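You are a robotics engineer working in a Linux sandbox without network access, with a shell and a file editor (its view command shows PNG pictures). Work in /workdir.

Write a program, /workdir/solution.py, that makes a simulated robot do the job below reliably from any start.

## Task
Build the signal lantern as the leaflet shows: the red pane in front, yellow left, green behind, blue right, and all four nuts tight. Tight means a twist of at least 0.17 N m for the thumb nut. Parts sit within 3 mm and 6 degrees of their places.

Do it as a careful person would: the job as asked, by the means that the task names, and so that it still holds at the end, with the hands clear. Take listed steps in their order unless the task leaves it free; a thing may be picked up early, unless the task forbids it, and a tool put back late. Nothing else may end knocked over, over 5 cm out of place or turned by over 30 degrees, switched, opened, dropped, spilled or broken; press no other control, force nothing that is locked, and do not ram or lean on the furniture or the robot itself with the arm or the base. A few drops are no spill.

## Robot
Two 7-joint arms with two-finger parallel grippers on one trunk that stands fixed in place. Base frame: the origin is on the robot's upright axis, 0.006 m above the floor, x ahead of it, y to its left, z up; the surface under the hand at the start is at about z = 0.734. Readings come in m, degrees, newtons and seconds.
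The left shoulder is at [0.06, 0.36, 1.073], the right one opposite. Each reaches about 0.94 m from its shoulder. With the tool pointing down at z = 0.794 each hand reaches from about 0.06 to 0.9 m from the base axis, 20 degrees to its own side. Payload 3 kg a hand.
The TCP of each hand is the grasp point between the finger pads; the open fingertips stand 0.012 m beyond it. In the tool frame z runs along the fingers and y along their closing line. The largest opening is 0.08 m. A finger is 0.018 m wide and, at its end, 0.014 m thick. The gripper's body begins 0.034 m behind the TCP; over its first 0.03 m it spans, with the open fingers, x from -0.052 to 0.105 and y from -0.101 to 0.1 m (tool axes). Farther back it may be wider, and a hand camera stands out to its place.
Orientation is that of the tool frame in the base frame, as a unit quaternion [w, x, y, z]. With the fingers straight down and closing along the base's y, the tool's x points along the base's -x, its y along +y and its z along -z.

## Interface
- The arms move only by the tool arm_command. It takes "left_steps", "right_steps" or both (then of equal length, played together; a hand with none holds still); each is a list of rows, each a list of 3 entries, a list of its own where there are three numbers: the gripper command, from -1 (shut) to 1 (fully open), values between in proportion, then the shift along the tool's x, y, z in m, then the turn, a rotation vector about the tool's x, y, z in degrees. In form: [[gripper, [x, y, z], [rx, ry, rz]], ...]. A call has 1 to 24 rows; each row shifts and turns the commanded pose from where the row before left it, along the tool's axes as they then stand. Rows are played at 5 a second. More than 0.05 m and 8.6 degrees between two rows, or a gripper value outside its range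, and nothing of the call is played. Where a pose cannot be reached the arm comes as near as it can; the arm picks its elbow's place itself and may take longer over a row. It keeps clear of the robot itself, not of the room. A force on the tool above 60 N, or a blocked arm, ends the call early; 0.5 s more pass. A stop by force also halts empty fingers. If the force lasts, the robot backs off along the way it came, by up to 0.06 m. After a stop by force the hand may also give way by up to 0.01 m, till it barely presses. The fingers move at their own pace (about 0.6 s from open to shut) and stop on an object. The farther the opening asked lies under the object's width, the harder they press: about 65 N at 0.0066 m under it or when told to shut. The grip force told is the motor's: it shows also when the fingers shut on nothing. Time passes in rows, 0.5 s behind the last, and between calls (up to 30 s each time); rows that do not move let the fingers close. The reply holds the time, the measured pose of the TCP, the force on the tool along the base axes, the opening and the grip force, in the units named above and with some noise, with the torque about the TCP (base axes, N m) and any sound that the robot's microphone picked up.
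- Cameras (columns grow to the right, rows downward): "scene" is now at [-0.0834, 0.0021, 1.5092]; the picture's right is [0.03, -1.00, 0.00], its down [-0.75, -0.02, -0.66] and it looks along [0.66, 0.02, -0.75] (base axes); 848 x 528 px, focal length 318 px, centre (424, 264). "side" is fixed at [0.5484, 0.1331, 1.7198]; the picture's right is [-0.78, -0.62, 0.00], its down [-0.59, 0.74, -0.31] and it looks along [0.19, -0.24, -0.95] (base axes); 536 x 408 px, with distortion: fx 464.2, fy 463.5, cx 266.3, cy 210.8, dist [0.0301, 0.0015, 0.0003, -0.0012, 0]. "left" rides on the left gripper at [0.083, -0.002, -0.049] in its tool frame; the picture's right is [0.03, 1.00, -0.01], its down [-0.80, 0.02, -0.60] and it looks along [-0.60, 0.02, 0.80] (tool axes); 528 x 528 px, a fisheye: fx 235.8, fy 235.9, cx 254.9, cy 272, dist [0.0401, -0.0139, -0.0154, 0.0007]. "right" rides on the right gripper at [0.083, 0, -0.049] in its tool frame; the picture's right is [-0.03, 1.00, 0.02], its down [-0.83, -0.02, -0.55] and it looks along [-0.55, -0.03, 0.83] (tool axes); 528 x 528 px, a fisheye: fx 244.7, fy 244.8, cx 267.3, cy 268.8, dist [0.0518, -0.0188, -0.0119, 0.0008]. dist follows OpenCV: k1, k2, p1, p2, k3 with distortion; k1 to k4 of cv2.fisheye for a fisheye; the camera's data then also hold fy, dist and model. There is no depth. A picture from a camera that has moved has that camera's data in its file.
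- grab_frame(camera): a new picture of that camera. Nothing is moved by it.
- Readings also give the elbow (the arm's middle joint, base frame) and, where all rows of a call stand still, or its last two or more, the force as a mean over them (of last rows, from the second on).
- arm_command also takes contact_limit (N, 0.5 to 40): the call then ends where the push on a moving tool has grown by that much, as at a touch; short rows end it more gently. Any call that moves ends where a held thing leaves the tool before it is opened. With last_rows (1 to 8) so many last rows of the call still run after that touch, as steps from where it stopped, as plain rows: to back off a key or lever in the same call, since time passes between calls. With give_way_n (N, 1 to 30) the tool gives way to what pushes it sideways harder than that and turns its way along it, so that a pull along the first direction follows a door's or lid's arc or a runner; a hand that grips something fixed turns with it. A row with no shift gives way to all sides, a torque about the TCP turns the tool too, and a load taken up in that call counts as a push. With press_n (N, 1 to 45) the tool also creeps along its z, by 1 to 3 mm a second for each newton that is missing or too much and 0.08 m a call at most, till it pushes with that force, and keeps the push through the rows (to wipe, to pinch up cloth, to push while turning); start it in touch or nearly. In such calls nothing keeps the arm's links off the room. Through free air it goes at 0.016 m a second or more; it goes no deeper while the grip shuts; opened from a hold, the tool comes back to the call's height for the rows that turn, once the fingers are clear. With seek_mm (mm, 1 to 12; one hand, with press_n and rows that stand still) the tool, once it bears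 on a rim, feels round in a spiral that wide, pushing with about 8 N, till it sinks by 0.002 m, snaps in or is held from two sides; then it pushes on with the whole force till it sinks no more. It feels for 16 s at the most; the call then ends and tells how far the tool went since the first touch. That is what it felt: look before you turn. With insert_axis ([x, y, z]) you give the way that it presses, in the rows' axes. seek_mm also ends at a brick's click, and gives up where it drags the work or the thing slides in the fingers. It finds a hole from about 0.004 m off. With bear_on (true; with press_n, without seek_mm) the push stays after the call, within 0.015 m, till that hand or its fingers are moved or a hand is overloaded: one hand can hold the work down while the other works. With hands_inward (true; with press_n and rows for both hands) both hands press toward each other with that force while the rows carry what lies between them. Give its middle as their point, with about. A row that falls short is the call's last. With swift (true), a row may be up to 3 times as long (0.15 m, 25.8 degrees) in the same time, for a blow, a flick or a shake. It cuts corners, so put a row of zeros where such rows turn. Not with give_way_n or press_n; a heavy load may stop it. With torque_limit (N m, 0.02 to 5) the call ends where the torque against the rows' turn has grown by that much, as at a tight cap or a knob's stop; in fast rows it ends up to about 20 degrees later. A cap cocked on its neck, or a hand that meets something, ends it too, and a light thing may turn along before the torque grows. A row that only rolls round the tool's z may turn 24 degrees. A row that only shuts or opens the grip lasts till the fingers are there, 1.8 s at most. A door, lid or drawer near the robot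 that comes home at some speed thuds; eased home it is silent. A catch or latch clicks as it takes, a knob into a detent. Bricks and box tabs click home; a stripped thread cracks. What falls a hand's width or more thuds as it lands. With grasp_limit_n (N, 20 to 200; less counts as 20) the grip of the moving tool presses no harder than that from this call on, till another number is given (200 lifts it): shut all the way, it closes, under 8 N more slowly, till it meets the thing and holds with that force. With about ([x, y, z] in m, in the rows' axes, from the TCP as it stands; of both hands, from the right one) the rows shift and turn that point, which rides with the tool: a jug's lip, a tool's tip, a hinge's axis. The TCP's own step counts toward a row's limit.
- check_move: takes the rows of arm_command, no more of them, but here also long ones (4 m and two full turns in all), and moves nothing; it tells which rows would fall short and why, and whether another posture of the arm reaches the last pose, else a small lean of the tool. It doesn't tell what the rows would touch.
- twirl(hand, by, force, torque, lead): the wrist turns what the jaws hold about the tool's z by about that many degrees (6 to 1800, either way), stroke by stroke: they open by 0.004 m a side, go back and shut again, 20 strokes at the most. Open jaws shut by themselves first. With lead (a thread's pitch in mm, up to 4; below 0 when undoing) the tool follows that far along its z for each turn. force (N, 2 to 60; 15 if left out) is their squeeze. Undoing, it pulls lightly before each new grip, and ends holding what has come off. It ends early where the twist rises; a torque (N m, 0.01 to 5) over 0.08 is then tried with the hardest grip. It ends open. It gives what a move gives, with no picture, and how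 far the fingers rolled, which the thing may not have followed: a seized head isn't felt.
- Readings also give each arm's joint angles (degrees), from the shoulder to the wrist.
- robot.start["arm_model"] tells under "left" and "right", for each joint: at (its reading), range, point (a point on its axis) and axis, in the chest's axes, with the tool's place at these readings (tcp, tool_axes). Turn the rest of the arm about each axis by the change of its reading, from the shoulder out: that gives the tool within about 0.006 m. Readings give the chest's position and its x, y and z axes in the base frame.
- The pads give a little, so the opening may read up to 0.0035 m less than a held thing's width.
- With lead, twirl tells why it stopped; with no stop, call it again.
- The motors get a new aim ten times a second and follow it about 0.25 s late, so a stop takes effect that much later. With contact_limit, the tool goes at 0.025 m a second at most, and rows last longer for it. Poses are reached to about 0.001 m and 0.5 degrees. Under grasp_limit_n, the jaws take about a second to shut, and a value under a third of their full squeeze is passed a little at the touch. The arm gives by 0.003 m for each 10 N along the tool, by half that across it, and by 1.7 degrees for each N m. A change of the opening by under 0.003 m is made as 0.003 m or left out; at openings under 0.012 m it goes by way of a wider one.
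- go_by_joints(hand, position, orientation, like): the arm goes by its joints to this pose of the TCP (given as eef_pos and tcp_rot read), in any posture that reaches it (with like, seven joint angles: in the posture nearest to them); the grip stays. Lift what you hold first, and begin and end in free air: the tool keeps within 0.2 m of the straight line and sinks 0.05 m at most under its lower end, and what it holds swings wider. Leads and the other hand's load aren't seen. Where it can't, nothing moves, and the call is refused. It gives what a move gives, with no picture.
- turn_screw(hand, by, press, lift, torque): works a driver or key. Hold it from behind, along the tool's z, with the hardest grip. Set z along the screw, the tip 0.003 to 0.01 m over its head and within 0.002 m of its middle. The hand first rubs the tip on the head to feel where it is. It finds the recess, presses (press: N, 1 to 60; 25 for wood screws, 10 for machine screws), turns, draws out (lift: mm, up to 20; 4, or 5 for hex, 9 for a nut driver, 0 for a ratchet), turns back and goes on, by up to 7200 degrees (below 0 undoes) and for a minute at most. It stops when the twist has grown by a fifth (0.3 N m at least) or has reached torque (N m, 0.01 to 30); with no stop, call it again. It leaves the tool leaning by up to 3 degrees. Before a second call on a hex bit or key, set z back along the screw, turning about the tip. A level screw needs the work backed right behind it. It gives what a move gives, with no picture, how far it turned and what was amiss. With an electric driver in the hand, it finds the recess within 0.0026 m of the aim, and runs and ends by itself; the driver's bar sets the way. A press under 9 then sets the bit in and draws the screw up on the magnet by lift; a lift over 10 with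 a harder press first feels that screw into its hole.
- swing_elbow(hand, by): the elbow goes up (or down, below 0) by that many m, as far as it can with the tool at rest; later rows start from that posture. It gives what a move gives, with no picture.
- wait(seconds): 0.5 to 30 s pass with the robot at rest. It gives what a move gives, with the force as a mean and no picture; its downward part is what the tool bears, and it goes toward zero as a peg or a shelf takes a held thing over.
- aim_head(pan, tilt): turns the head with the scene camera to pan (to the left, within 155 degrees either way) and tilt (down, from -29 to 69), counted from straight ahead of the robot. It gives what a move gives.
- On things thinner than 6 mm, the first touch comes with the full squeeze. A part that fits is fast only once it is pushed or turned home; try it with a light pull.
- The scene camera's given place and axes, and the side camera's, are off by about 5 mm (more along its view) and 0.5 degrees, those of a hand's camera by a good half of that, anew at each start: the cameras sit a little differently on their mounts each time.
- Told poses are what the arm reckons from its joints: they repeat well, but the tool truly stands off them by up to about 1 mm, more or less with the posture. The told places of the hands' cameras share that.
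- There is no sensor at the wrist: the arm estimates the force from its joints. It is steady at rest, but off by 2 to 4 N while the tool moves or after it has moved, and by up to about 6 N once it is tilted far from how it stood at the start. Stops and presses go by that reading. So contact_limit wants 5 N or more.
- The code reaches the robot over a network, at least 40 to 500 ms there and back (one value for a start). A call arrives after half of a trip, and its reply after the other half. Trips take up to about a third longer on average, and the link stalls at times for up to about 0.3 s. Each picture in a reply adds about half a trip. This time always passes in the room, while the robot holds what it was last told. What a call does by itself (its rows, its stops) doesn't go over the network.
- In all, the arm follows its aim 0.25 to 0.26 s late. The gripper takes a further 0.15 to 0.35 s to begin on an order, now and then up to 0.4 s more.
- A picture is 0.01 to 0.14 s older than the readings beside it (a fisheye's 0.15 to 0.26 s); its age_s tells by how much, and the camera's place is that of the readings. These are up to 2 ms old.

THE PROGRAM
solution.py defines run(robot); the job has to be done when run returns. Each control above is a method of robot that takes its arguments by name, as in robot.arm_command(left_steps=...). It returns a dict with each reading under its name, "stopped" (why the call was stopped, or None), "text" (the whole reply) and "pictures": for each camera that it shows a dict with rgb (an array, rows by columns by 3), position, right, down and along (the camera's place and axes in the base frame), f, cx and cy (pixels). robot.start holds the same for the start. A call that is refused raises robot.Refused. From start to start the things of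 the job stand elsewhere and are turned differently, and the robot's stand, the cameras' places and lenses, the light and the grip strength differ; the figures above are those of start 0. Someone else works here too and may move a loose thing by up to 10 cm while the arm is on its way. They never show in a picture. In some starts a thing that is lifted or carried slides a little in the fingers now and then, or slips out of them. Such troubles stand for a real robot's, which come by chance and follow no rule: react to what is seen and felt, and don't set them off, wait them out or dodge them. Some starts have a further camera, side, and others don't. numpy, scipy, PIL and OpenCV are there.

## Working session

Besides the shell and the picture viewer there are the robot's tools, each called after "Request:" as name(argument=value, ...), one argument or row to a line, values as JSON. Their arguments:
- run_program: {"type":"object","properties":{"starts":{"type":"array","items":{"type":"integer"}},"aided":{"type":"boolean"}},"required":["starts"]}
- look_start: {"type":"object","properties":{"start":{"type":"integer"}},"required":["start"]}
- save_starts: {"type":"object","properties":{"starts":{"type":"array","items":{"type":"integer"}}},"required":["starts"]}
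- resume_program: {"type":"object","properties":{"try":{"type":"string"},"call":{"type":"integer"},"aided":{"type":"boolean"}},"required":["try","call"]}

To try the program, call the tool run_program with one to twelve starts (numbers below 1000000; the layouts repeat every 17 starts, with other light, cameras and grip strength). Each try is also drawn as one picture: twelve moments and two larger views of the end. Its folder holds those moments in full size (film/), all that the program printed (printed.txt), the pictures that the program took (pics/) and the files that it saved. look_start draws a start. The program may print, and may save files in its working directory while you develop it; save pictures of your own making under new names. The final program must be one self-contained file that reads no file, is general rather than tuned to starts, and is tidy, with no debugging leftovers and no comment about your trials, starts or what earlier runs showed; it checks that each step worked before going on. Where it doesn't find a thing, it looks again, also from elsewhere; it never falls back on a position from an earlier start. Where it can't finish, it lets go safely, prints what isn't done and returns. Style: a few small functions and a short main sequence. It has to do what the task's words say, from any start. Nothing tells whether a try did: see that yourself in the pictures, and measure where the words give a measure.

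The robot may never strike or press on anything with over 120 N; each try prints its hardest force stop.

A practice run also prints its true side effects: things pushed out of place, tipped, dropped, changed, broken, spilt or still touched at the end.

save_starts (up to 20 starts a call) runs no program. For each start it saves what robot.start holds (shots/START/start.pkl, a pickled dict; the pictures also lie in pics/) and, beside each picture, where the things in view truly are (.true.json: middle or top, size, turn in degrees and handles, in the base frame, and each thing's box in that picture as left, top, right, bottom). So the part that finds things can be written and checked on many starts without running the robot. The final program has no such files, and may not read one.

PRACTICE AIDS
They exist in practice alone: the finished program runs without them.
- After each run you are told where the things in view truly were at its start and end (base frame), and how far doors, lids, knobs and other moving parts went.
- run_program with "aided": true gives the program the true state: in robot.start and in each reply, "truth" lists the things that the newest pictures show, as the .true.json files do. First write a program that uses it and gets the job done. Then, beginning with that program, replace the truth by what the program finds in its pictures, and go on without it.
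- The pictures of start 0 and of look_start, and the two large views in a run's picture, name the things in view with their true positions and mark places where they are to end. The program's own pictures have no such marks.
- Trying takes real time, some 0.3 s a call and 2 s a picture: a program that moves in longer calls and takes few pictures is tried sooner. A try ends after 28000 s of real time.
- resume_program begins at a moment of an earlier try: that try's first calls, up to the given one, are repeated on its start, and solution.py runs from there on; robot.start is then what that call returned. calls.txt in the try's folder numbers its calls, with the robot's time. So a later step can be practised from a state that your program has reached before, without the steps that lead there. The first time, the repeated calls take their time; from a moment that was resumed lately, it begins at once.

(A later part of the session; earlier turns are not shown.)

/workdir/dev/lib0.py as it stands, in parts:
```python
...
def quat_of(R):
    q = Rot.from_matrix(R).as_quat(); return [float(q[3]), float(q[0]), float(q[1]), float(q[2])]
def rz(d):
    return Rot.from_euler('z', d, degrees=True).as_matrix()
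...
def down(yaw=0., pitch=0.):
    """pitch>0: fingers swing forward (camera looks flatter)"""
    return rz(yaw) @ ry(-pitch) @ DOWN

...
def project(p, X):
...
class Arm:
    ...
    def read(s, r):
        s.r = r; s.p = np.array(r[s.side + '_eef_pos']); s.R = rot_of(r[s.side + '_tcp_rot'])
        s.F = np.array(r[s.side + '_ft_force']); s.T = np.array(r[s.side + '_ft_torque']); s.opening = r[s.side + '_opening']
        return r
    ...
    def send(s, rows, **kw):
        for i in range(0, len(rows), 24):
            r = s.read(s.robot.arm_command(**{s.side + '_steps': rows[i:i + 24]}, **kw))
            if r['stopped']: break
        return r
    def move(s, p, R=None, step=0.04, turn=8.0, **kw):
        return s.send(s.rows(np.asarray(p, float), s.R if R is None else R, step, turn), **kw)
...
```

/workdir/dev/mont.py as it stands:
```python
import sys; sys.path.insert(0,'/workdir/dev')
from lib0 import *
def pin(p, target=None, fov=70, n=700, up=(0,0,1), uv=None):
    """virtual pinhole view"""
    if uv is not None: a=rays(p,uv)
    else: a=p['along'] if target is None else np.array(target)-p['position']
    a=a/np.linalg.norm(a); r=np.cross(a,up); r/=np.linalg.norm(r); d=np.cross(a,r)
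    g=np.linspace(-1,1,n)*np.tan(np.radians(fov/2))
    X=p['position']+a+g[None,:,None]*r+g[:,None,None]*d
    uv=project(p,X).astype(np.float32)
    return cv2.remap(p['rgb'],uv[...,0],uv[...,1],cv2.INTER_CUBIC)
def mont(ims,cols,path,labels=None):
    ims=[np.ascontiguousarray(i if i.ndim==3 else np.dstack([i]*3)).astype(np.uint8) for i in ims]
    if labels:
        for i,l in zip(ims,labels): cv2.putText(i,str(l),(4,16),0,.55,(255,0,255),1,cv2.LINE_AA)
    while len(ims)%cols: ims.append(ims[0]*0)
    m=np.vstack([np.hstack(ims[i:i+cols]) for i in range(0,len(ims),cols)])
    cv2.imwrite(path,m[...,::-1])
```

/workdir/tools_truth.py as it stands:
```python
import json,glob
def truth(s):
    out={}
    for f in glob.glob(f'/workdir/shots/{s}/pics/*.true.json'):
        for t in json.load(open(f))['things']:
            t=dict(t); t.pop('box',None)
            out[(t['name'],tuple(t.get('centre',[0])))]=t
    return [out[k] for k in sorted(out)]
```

View /workdir/pics/a.png

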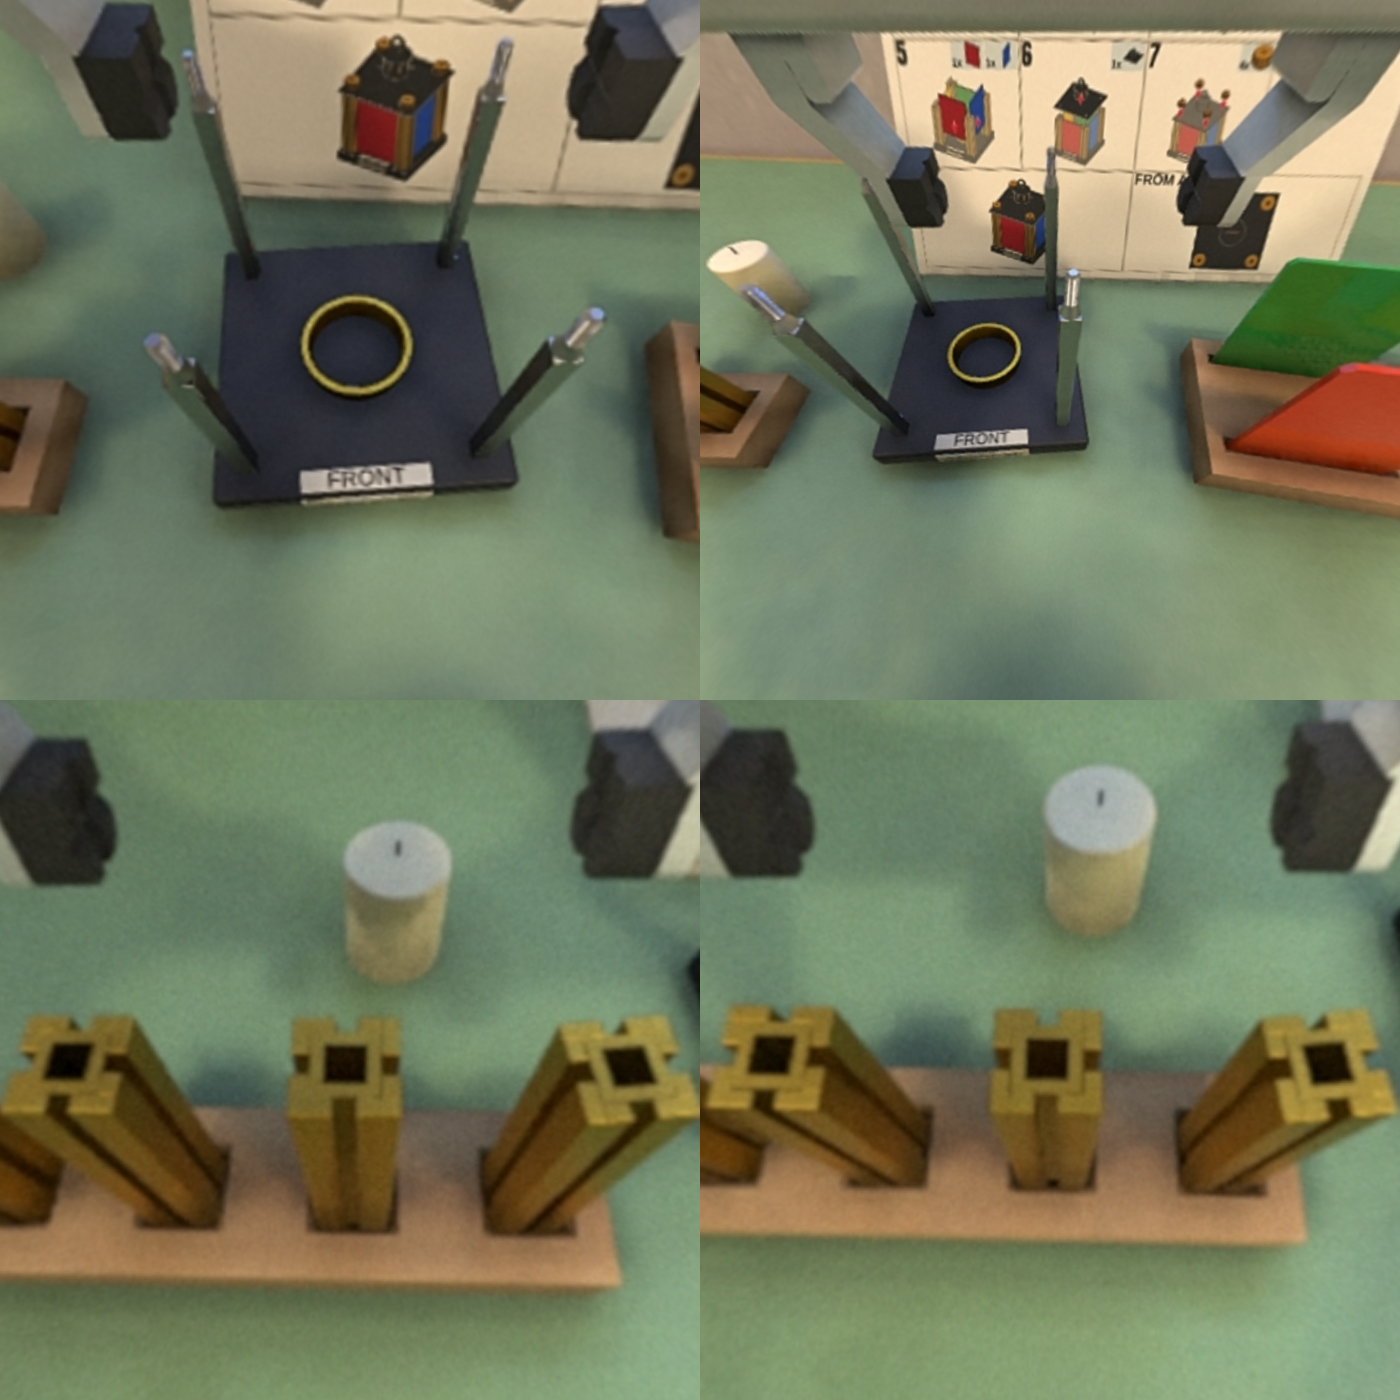

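View /workdir/pics/b.png

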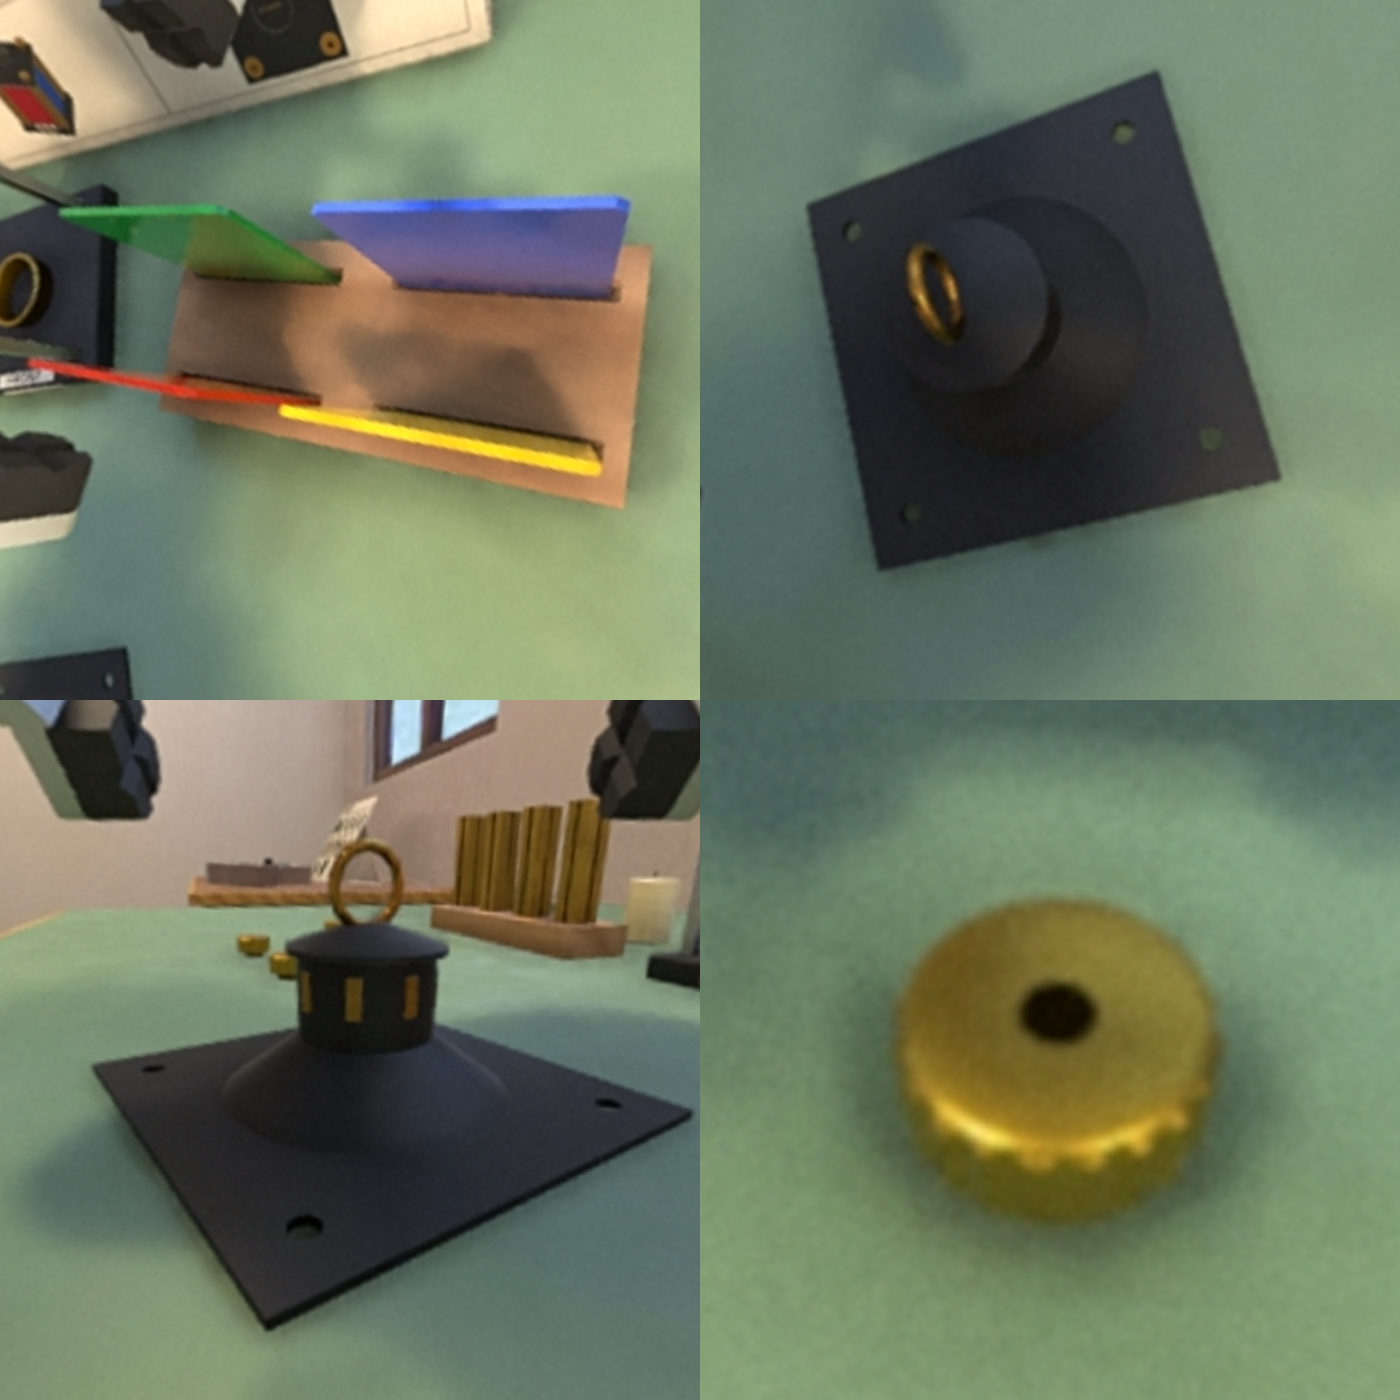

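Request:
save_starts(
  starts=[17,18,19,20,21,22,23,24,25,26,27,28,29,30,31,32,33,34,35,36],
)

```text
shots/17: start.pkl, pics/000_scene.true.json, pics/000_right.true.json, pics/000_left.true.json, pics/000_side.true.json
shots/18: start.pkl, pics/000_scene.true.json, pics/000_right.true.json, pics/000_left.true.json, pics/000_side.true.json
shots/19: start.pkl, pics/000_scene.true.json, pics/000_right.true.json, pics/000_left.true.json, pics/000_side.true.json
shots/20: start.pkl, pics/000_scene.true.json, pics/000_right.true.json, pics/000_left.true.json, pics/000_side.true.json
shots/21: start.pkl, pics/000_scene.true.json, pics/000_right.true.json, pics/000_left.true.json, pics/000_side.true.json
shots/22: start.pkl, pics/000_scene.true.json, pics/000_right.true.json, pics/000_left.true.json, pics/000_side.true.json
shots/23: start.pkl, pics/000_scene.true.json, pics/000_right.true.json, pics/000_left.true.json, pics/000_side.true.json
shots/24: start.pkl, pics/000_scene.true.json, pics/000_right.true.json, pics/000_left.true.json, pics/000_side.true.json
shots/25: start.pkl, pics/000_scene.true.json, pics/000_right.true.json, pics/000_left.true.json, pics/000_side.true.json
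shots/26: start.pkl, pics/000_scene.true.json, pics/000_right.true.json, pics/000_left.true.json, pics/000_side.true.json
shots/27: start.pkl, pics/000_scene.true.json, pics/000_right.true.json, pics/000_left.true.json, pics/000_side.true.json
shots/28: start.pkl, pics/000_scene.true.json, pics/000_right.true.json, pics/000_left.true.json, pics/000_side.true.json
shots/29: start.pkl, pics/000_scene.true.json, pics/000_right.true.json, pics/000_left.true.json, pics/000_side.true.json
shots/30: start.pkl, pics/000_scene.true.json, pics/000_right.true.json, pics/000_left.true.json, pics/000_side.true.json
shots/31: start.pkl, pics/000_scene.true.json, pics/000_right.true.json, pics/000_left.true.json, pics/000_side.true.json
shots/32: start.pkl, pics/000_scene.true.json, pics/000_right.true.json, pics/000_left.true.json, pics/000_side.true.json
shots/33: start.pkl, pics/000_scene.true.json, pics/000_right.true.json, pics/000_left.true.json, pics/000_side.true.json
shots/34: start.pkl, pics/000_scene.true.json, pics/000_right.true.json, pics/000_left.true.json, pics/000_side.true.json
shots/35: start.pkl, pics/000_scene.true.json, pics/000_right.true.json, pics/000_left.true.json, pics/000_side.true.json
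shots/36: start.pkl, pics/000_scene.true.json, pics/000_right.true.json, pics/000_left.true.json, pics/000_side.true.json
```

```bash
cd /workdir; python3 -c "
from tools_truth import *
import numpy as np
for s in [0,17,34,1,18,35,2,19,36,6,23,13,30]:
    T=truth(s)
    def f(n): return ' '.join('(%.2f,%.2f,%d)'%(t['centre'][0],t['centre'][1],t['yaw']) for t in T if n in t['name'])
    b=[t for t in T if 'base' in t['name']][0]
    print(s,'z',b['foot_top_z'],b['size'][0],'base',f('base'),'roof',f('roof'),'cand',f('candle'),'rack',f('post rack'),'red',f('red'), set(t['tilt'] for t in T))
rows={}
for s in range(37):
    T=truth(s); b=[t for t in T if 'base' in t['name']][0]
    sc=(b['size'][0]+b['size'][2])/2
    for t in T:
        n=t['name'].split()[-1] if 'rack' not in t['name'] else t['name']
        sh=np.hypot(t['centre'][0]-.06,abs(t['centre'][1])-.36)
        rows.setdefault(n,[]).append([*(np.array(t['size'])/sc*128.5),*((np.array(t['foot_top_z'])-b['foot_top_z'][0])/sc*128.5),t['tilt'],np.hypot(t['centre'][0]-.06,t['centre'][1]-.36),np.hypot(t['centre'][0]-.06,t['centre'][1]+.36),sh,sc])
np.set_printoptions(precision=3,suppress=True,linewidth=200)
for n,r in rows.items():
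    r=np.array(r); print(n,len(r),r[:,:5].mean(0).round(2),r[:,:5].std(0).round(2),r[:,5:].max(0),r[:,6:].min(0))
"
```

```text
0 z [0.734, 0.858] 0.123 base (0.71,-0.04,87) roof (0.46,-0.06,-107) cand (0.65,0.08,143) rack (0.75,0.15,-85) red (0.75,-0.28,-104) {0}
17 z [0.734, 0.858] 0.123 base (0.71,-0.04,87) roof (0.46,-0.06,-107) cand (0.65,0.08,143) rack (0.75,0.15,-85) red (0.75,-0.28,-104) {0}
34 z [0.734, 0.858] 0.123 base (0.71,-0.04,87) roof (0.46,-0.06,-107) cand (0.65,0.08,143) rack  red (0.75,-0.28,-104) {0}
1 z [0.745, 0.869] 0.124 base (0.65,-0.04,-120) roof (0.60,-0.28,64) cand (0.78,0.10,-138) rack (0.69,0.17,-95) red (0.80,-0.28,-96) {0}
18 z [0.745, 0.869] 0.124 base (0.65,-0.04,-120) roof (0.60,-0.28,64) cand (0.78,0.10,-138) rack (0.69,0.17,-95) red (0.80,-0.28,-96) {0}
35 z [0.745, 0.869] 0.124 base (0.65,-0.04,-120) roof (0.60,-0.28,64) cand (0.78,0.10,-138) rack (0.69,0.17,-95) red (0.80,-0.28,-96) {0}
2 z [0.745, 0.868] 0.122 base (0.51,0.04,-150) roof (0.58,-0.17,131) cand (0.68,0.37,84) rack (0.82,0.19,-71) red (0.76,-0.12,91) {0}
19 z [0.745, 0.868] 0.122 base (0.51,0.04,-150) roof (0.58,-0.17,131) cand (0.68,0.37,84) rack  red (0.76,-0.12,91) {0}
36 z [0.745, 0.868] 0.122 base (0.51,0.04,-150) roof (0.58,-0.17,131) cand (0.68,0.37,84) rack  red (0.76,-0.12,91) {0}
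6 z [0.733, 0.869] 0.136 base (0.79,-0.00,-97) roof (0.55,-0.03,113) cand (0.62,0.35,-42) rack (0.79,0.23,-59) red (0.83,-0.17,113) {0}
23 z [0.733, 0.869] 0.136 base (0.79,-0.00,-97) roof (0.55,-0.03,113) cand (0.62,0.35,-42) rack  red (0.83,-0.17,113) {0}
13 z [0.737, 0.874] 0.136 base (0.77,-0.12,-86) roof (0.47,-0.17,-165) cand (0.85,0.08,-170) rack (0.73,0.13,-91) red (0.70,-0.31,80) {0}
30 z [0.737, 0.874] 0.136 base (0.77,-0.12,-86) roof (0.47,-0.17,-165) cand (0.85,0.08,-170) rack (0.73,0.13,-91) red (0.70,-0.31,80) {0}
pane 148 [ 81.36   3.01  99.71   5.98 105.78] [0.29 0.1  0.31 0.33 0.5 ] [0.    1.072 0.833 0.833 0.137] [0.784 0.521 0.521 0.122]
post 148 [ 21.25  21.25 101.71   5.98 107.73] [0.33 0.33 0.3  0.33 0.45] [0.    0.846 1.032 0.846 0.137] [0.644 0.763 0.644 0.122]
base 37 [127.97 127.97 129.03   0.   129.  ] [0.11 0.11 0.11 0.   0.61] [0.    0.859 0.813 0.813 0.137] [0.54  0.499 0.499 0.122]
candle 37 [38.74 38.74 53.33  0.   53.25] [0.28 0.28 0.31 0.   0.5 ] [0.    0.927 0.955 0.866 0.137] [0.458 0.452 0.452 0.122]
roof 37 [127.97 127.97  72.83   0.    72.99] [0.11 0.11 0.37 0.   0.44] [0.    0.918 0.698 0.698 0.137] [0.58  0.418 0.418 0.122]
post rack 20 [209.07  54.27  23.11   0.    23.32] [0.44 0.31 0.29 0.   0.51] [0.    0.812 0.974 0.812 0.137] [0.656 0.818 0.656 0.122]
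nut 148 [23.17 22.01 14.41  0.   14.57] [0.3  0.27 0.27 0.   0.44] [0.    0.744 0.914 0.741 0.137] [0.435 0.534 0.435 0.122]
pane rack 17 [217.18  93.28  25.25   0.    25.25] [0.31 0.28 0.26 0.   0.36] [0.    1.016 0.79  0.79  0.137] [0.846 0.56  0.56  0.122]
```

```bash
cd /workdir; cat dev/lib0.py > solution.py; cat >> solution.py <<'E'

CAM = np.array([0.083, 0, -0.049])
def run(robot):
    L, R = Arm(robot, 'left'), Arm(robot, 'right')
    pics = {}
    np.set_printoptions(precision=2, suppress=True)
    def err(a, p, Rt): return (a.p - p) * 1000, np.degrees(Rot.from_matrix(a.R @ Rt.T).as_rotvec())
    def look(a, name, target, dist, yaw, ang):
        Rt = down(yaw, ang - 35)
        v = rz(yaw) @ np.array([np.sin(np.radians(ang)), 0, -np.cos(np.radians(ang))])
        p = np.array(target) - dist * v - Rt @ CAM
        r = a.send(a.rows(p, Rt) + [[a.grip, [0] * 3, [0] * 3]] * 3)
        print(name, *err(a, p, Rt), r['stopped'], r[a.side + '_joint angles'], a.F, a.T)
        r = robot.grab_frame(camera=a.side)
        pics[name] = dict(r['pictures'][a.side], p=r.get(a.side + '_eef_pos', a.p), q=r.get(a.side + '_tcp_rot', quat_of(a.R)), side=a.side, j=a.r[a.side + '_joint angles'])
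        if len(pics) == 1: print(r['text'], list(r))
    p = np.array([0.55, -0.25, 1.05])
    R.move(p, down()); print(err(R, p, down()))
    for i in range(3):
        R.send([[1, [0] * 3, [0] * 3]]); print('zero', *err(R, p, down()), R.F, R.T)
    R.read(robot.wait(seconds=2)); print('wait', *err(R, p, down()), R.F, R.T)
    for i in range(6):
        R.send([[1, [0, 0.0003, 0], [0] * 3]]); print('step y', *err(R, p, down()), R.F, R.T)
    for i in range(4):
        R.send([[1, [0.0003, -0.0003, 0], [0] * 3]]); print('step xy', *err(R, p, down()), R.F, R.T)
    for i in range(4):
        R.send([[1, [0, 0, 0], [0, 0, .2]]]); print('step rz', *err(R, p, down()), R.F, R.T)
    for i in range(3):
        R.move(p, down()); print('again', *err(R, p, down()), R.F, R.T)
    L.move([0.4, 0.55, 1.05])
    B = [0.54, 0.04, 0.80]
    for a, sg in ((R, 1), (L, -1)):
        a.move([0.54, -sg * 0.1, 1.02], down())
        for i, (yaw, ang, d) in enumerate([(-45, 30, .2), (0, 35, .3), (0, 35, .2), (0, 50, .22), (0, 10, .19), (45, 30, .2), (90, 35, .2), (90, 15, .19), (135, 35, .2), (180, 35, .2)]):
            look(a, a.side[0] + 'base%d' % i, B, d, sg * yaw, ang)
        a.move([0.54, -sg * 0.1, 1.02], down(sg * 90))
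        if a is R:
            for i, (yaw, ang, d) in enumerate([(90, 35, .16), (45, 60, .16), (0, 15, .16), (0, 65, .17), (-60, 35, .16)]):
                look(a, 'roof%d' % i, [0.61, -0.20, 0.77], d, yaw, ang)
            a.move([0.6, -0.2, 1.0])
            for i, (yaw, ang, d) in enumerate([(-60, 35, .17), (0, 35, .17), (90, 35, .17)]):
                look(a, 'pane%d' % i, [0.77, -0.2, 0.81], d, yaw, ang)
            R.move([0.4, -0.55, 1.05], down())
    pickle.dump(pics, open('pics.pkl', 'wb'))
E
```

```text
(no output)
```

Request:
run_program(
  starts=[9],
  aided=true,
)

```text
start 9: the program ran to its end; ended at 121 s after 85 calls; force stops 0; side effects: none; picture: runs/005_start9/film.png
truly, at the start (base frame, m): lantern base middle [0.541, 0.04, 0.81], turned -112.0 degrees; lantern candle middle [0.732, 0.075, 0.77], turned -8.0 degrees; corner post middle [0.794, 0.342, 0.802], turned -78.0 degrees; corner post middle [0.8, 0.286, 0.802], turned -172.0 degrees; corner post middle [0.805, 0.23, 0.802], turned 96.0 degrees; corner post middle [0.81, 0.174, 0.802], turned -78.0 degrees; blue pane middle [0.803, -0.12, 0.801], turned 93.0 degrees; red pane middle [0.81, -0.238, 0.801], turned 93.0 degrees; green pane middle [0.749, -0.242, 0.801], turned 93.0 degrees; yellow pane middle [0.742, -0.124, 0.801], turned 93.0 degrees; lantern roof middle [0.611, -0.204, 0.78], turned 96.0 degrees; thumb nut middle [0.618, 0.224, 0.75], turned 40.0 degrees; thumb nut middle [0.602, 0.172, 0.75], turned -87.0 degrees; thumb nut middle [0.682, 0.279, 0.75], turned -2.0 degrees; thumb nut middle [0.573, 0.371, 0.75], turned -60.0 degrees; pane rack middle [0.776, -0.181, 0.755], turned -87.0 degrees
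truly, at the end (base frame, m): lantern base middle [0.541, 0.04, 0.81], turned -112.0 degrees; lantern candle middle [0.732, 0.075, 0.77], turned -8.0 degrees; corner post middle [0.794, 0.342, 0.802], turned -78.0 degrees; corner post middle [0.8, 0.286, 0.802], turned -172.0 degrees; corner post middle [0.805, 0.23, 0.802], turned 96.0 degrees; corner post middle [0.81, 0.174, 0.802], turned -78.0 degrees; blue pane middle [0.803, -0.12, 0.801], turned 93.0 degrees; red pane middle [0.81, -0.238, 0.801], turned 93.0 degrees; green pane middle [0.749, -0.242, 0.801], turned 93.0 degrees; yellow pane middle [0.742, -0.124, 0.801], turned 93.0 degrees; lantern roof middle [0.611, -0.204, 0.78], turned 96.0 degrees; thumb nut middle [0.618, 0.224, 0.75], turned 40.0 degrees; thumb nut middle [0.602, 0.172, 0.75], turned -87.0 degrees; thumb nut middle [0.682, 0.279, 0.75], turned -2.0 degrees; thumb nut middle [0.573, 0.371, 0.75], turned -60.0 degrees; post rack middle [0.802, 0.258, 0.754], turned -84.0 degrees
rbase9 [ 0.18 -0.4  -0.03] [-0.34  0.11 -0.11] None [-1.0, 36.9, 44.8, 102.3, -31.5, 54.4, -122.7] [ 0.2 -0.5 -1.2] [ 0.05 -0.17  0.05]
roof0 [ 0.1  -0.93  0.54] [-0.16  0.    0.32] None [-13.7, 26.3, 28.7, 122.3, -21.4, 36.3, -60.3] [ 0.9 -0.2 -0.1] [ 0.02 -0.04  0.  ]
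roof1 [0.05 0.05 0.73] [-0.26 -0.09 -0.28] None [-28.5, 25.3, 39.0, 142.5, 3.1, -2.5, -43.0] [ 0.9 -0.8  0.9] [-0.01  0.03  0.09]
roof2 [-0.42  0.9  -0.22] [-0.11  0.04  0.02] None [7.9, 34.8, 7.4, 100.4, 0.8, 64.5, 14.3] [ 0.2 -1.5 -2.6] [ 0.13  0.15 -0.03]
roof3 [ 0.39 -0.5  -0.31] [ 0.17 -0.13 -0.19] None [62.1, 27.3, -45.9, 147.2, -25.5, -17.1, 51.1] [ 1.  -1.4  0.2] [-0.09  0.1   0.13]
roof4 [0.39 0.7  0.04] [ 0.2  -0.11  0.25] None [28.4, 23.5, -11.1, 122.9, 8.2, 34.2, 71.1] [ 0.  -2.1 -1.3] [0.02 0.01 0.05]
pane0 [-0.55  0.14 -0.86] [-0.08  0.31 -0.1 ] None [22.4, 42.3, -11.2, 82.2, 9.0, 56.6, 69.1] [ 1.4 -1.6 -1.6] [0.08 0.24 0.07]
pane1 [-0.29  0.1   0.54] [-0.23  0.    0.  ] None [13.6, 39.7, -0.8, 85.8, 0.4, 54.6, 12.8] [ 2.3 -0.8 -0.9] [0.02 0.28 0.  ]
pane2 [ 0.2  -0.19  0.74] [ 0.16 -0.32  0.08] None [0.1, 42.7, 15.0, 82.3, -12.1, 56.3, -72.1] [-0.6 -0.8 -0.6] [ 0.14 -0.06  0.07]
lbase0 [ 0.16 -0.84  0.54] [-0.16  0.02  0.23] None [20.1, 17.0, 15.0, 121.1, 1.0, 43.3, 79.0] [-0.5 -0.4 -0.6] [0.11 0.09 0.1 ]
lbase1 [ 0.17  0.1  -1.15] [ 0.34 -0.11 -0.11] None [19.2, -1.8, 20.1, 132.5, 0.5, 49.3, 38.9] [-0.6  0.3 -0.3] [ 0.07 -0.08  0.05]
lbase2 [ 0.52 -0.7   0.47] [-0.11  0.11 -0.11] None [18.1, 13.8, 17.5, 126.5, -6.1, 40.5, 39.7] [-1.3  1.9  0. ] [-0.28 -0.04  0.2 ]
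lbase3 [-0.42 -0.4   0.84] [-0.14 -0.29  0.21] None [24.5, 5.6, 13.7, 141.0, -27.2, 23.7, 62.3] [0.7 2.2 0.4] [-0.1   0.08 -0.13]
lbase4 [-0.02  0.4  -1.23] [ 0.29  0.18 -0.3 ] None [14.4, 32.8, 17.2, 96.4, 3.2, 74.0, 29.2] [-0.5  2.3  0.1] [-0.25  0.04  0.16]
lbase5 [ 0.06 -0.26  0.54] [-0.14  0.14  0.3 ] None [11.9, 16.6, 22.1, 121.3, -9.3, 48.6, -4.7] [-1.  1.  0.] [-0.02 -0.12  0.02]
lbase6 [ 0.   -0.22 -0.43] [ 0.16  0.   -0.08] None [3.9, 16.3, 27.4, 124.5, -11.3, 41.5, -51.2] [-1.2  0.5  0.8] [-0.15 -0.09  0.11]
lbase7 [0.   0.76 0.51] [-0.54 -0.11  0.15] None [17.8, 25.8, 22.9, 108.4, -27.7, 63.6, -34.1] [-0.2  2.9  0. ] [-0.12  0.07 -0.04]
lbase8 [-0.33 -0.33 -0.33] [ 0.45 -0.19 -0.08] None [-1.7, 21.3, 33.5, 119.1, -17.5, 44.3, -92.4] [ 0.2  1.3 -0.4] [-0.04  0.04  0.02]
lbase9 [ 0.48 -0.2   0.77] [-0.    0.23 -0.  ] None [-6.3, 26.8, 40.5, 114.0, -23.2, 47.5, -132.7] [ 0.6  2.1 -0.4] [-0.12  0.27  0.08]
```

```bash
cd /workdir; head -24 runs/005_start9/printed.txt | cut -c1-250
```

```text
(array([-0.1, -0.6, -0.2]), array([ 0.  , -0.23, -0.11]))
zero [ 0.2 -0.5  0. ] [ 0.    0.   -0.11] [-0.2 -1.5 -1.5] [ 0.13  0.04 -0.01]
zero [ 0.2 -0.5  0. ] [ 0.    0.   -0.11] [-0.2 -1.5 -1.5] [ 0.15  0.04 -0.01]
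zero [ 0.2 -0.5  0. ] [ 0.    0.   -0.11] [-0.2 -1.5 -1.5] [0.14 0.04 0.  ]
wait [ 0.2 -0.5  0. ] [ 0.    0.   -0.11] [-0.1 -1.5 -1.5] [0.14 0.05 0.  ]
step y [0.1 0.6 0.1] [ 0.    0.   -0.11] [-0.8 -1.  -2.2] [ 0.08 -0.06 -0.02]
step y [0.1 0.6 0.1] [ 0.    0.   -0.11] [-0.8 -0.9 -2.2] [ 0.08 -0.06 -0.01]
step y [0.1 0.6 0.1] [ 0.    0.   -0.11] [-0.8 -0.9 -2.2] [ 0.07 -0.07 -0.02]
step y [0.4 1.6 0.3] [ 0.    0.   -0.11] [-0.2 -1.  -1.8] [ 0.08  0.   -0.03]
step y [0.4 1.5 0.3] [ 0.    0.   -0.11] [-0.2 -0.9 -1.8] [ 0.08  0.   -0.03]
step y [0.4 1.5 0.3] [ 0.    0.   -0.11] [-0.2 -1.  -1.9] [ 0.09  0.   -0.03]
step xy [0.4 1.5 0.3] [ 0.    0.   -0.11] [-0.2 -0.9 -1.8] [ 0.08 -0.01 -0.03]
step xy [-0.7  1.8  0.2] [ 0.    0.   -0.11] [-0.6 -1.5 -1.7] [ 0.17 -0.07 -0.08]
step xy [-0.8  0.6  0.1] [ 0.    0.   -0.11] [-0.3 -0.8 -1.8] [ 0.11 -0.05 -0.08]
step xy [-0.8  0.7  0.2] [ 0.    0.   -0.11] [-0.3 -0.7 -1.9] [ 0.11 -0.05 -0.08]
step rz [-0.8  0.7  0.1] [ 0.    0.   -0.11] [-0.2 -0.7 -1.8] [ 0.1  -0.05 -0.08]
step rz [-0.8  0.7  0.2] [ 0.    0.   -0.11] [-0.3 -0.7 -1.7] [ 0.1  -0.05 -0.08]
step rz [-0.8  0.7  0.2] [ 0.    0.   -0.57] [ 0.3  0.  -1.2] [ 0.02  0.   -0.05]
step rz [-0.8  0.7  0.2] [ 0.    0.   -0.57] [ 0.3  0.  -1.2] [ 0.03  0.   -0.06]
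again [-0.6 -0.3  0.3] [0. 0. 0.] [-0.9  1.3 -1.6] [-0.13 -0.06 -0.11]
again [0.3 0.7 0.2] [ 0.    0.   -0.11] [ 0.   1.6 -1.1] [-0.21  0.03 -0.08]
again [ 0.1 -0.6 -0.7] [ 0.    0.   -0.11] [-0.4  1.3 -1.9] [-0.19 -0.02 -0.04]
rbase0 [-0.64  1.24 -0.16] [0.07 0.05 0.18] None [27.6, 24.3, 14.2, 110.1, -0.9, 46.7, 86.0] [ 1.2  0.6 -1.4] [-0.02  0.11  0.06]
taken ['stopped', 'text', 'taken', 'truth', 'pictures']
```

```bash
cd /workdir; cat >> dev/mont.py <<'E'
def ortho(p,c,z,half,res,yaw=0):
    g=np.arange(-half,half+1e-9,res); R=rz(yaw)
    X=np.array([c[0],c[1],z])+g[None,:,None]*R[:,0]-g[:,None,None]*R[:,1]
    uv=project(p,X).astype(np.float32)
    return cv2.remap(p['rgb'],uv[...,0],uv[...,1],cv2.INTER_CUBIC)
E
python3 -c "
import sys; sys.path.insert(0,'dev')
from mont import *
P=pickle.load(open('runs/005_start9/pics.pkl','rb'))
ks=['rbase0','rbase2','rbase3','rbase4','lbase6','pane2']
mont([P[k]['rgb'] for k in ks],3,'pics/a.png',ks)
"

```

```text
(no output)
```

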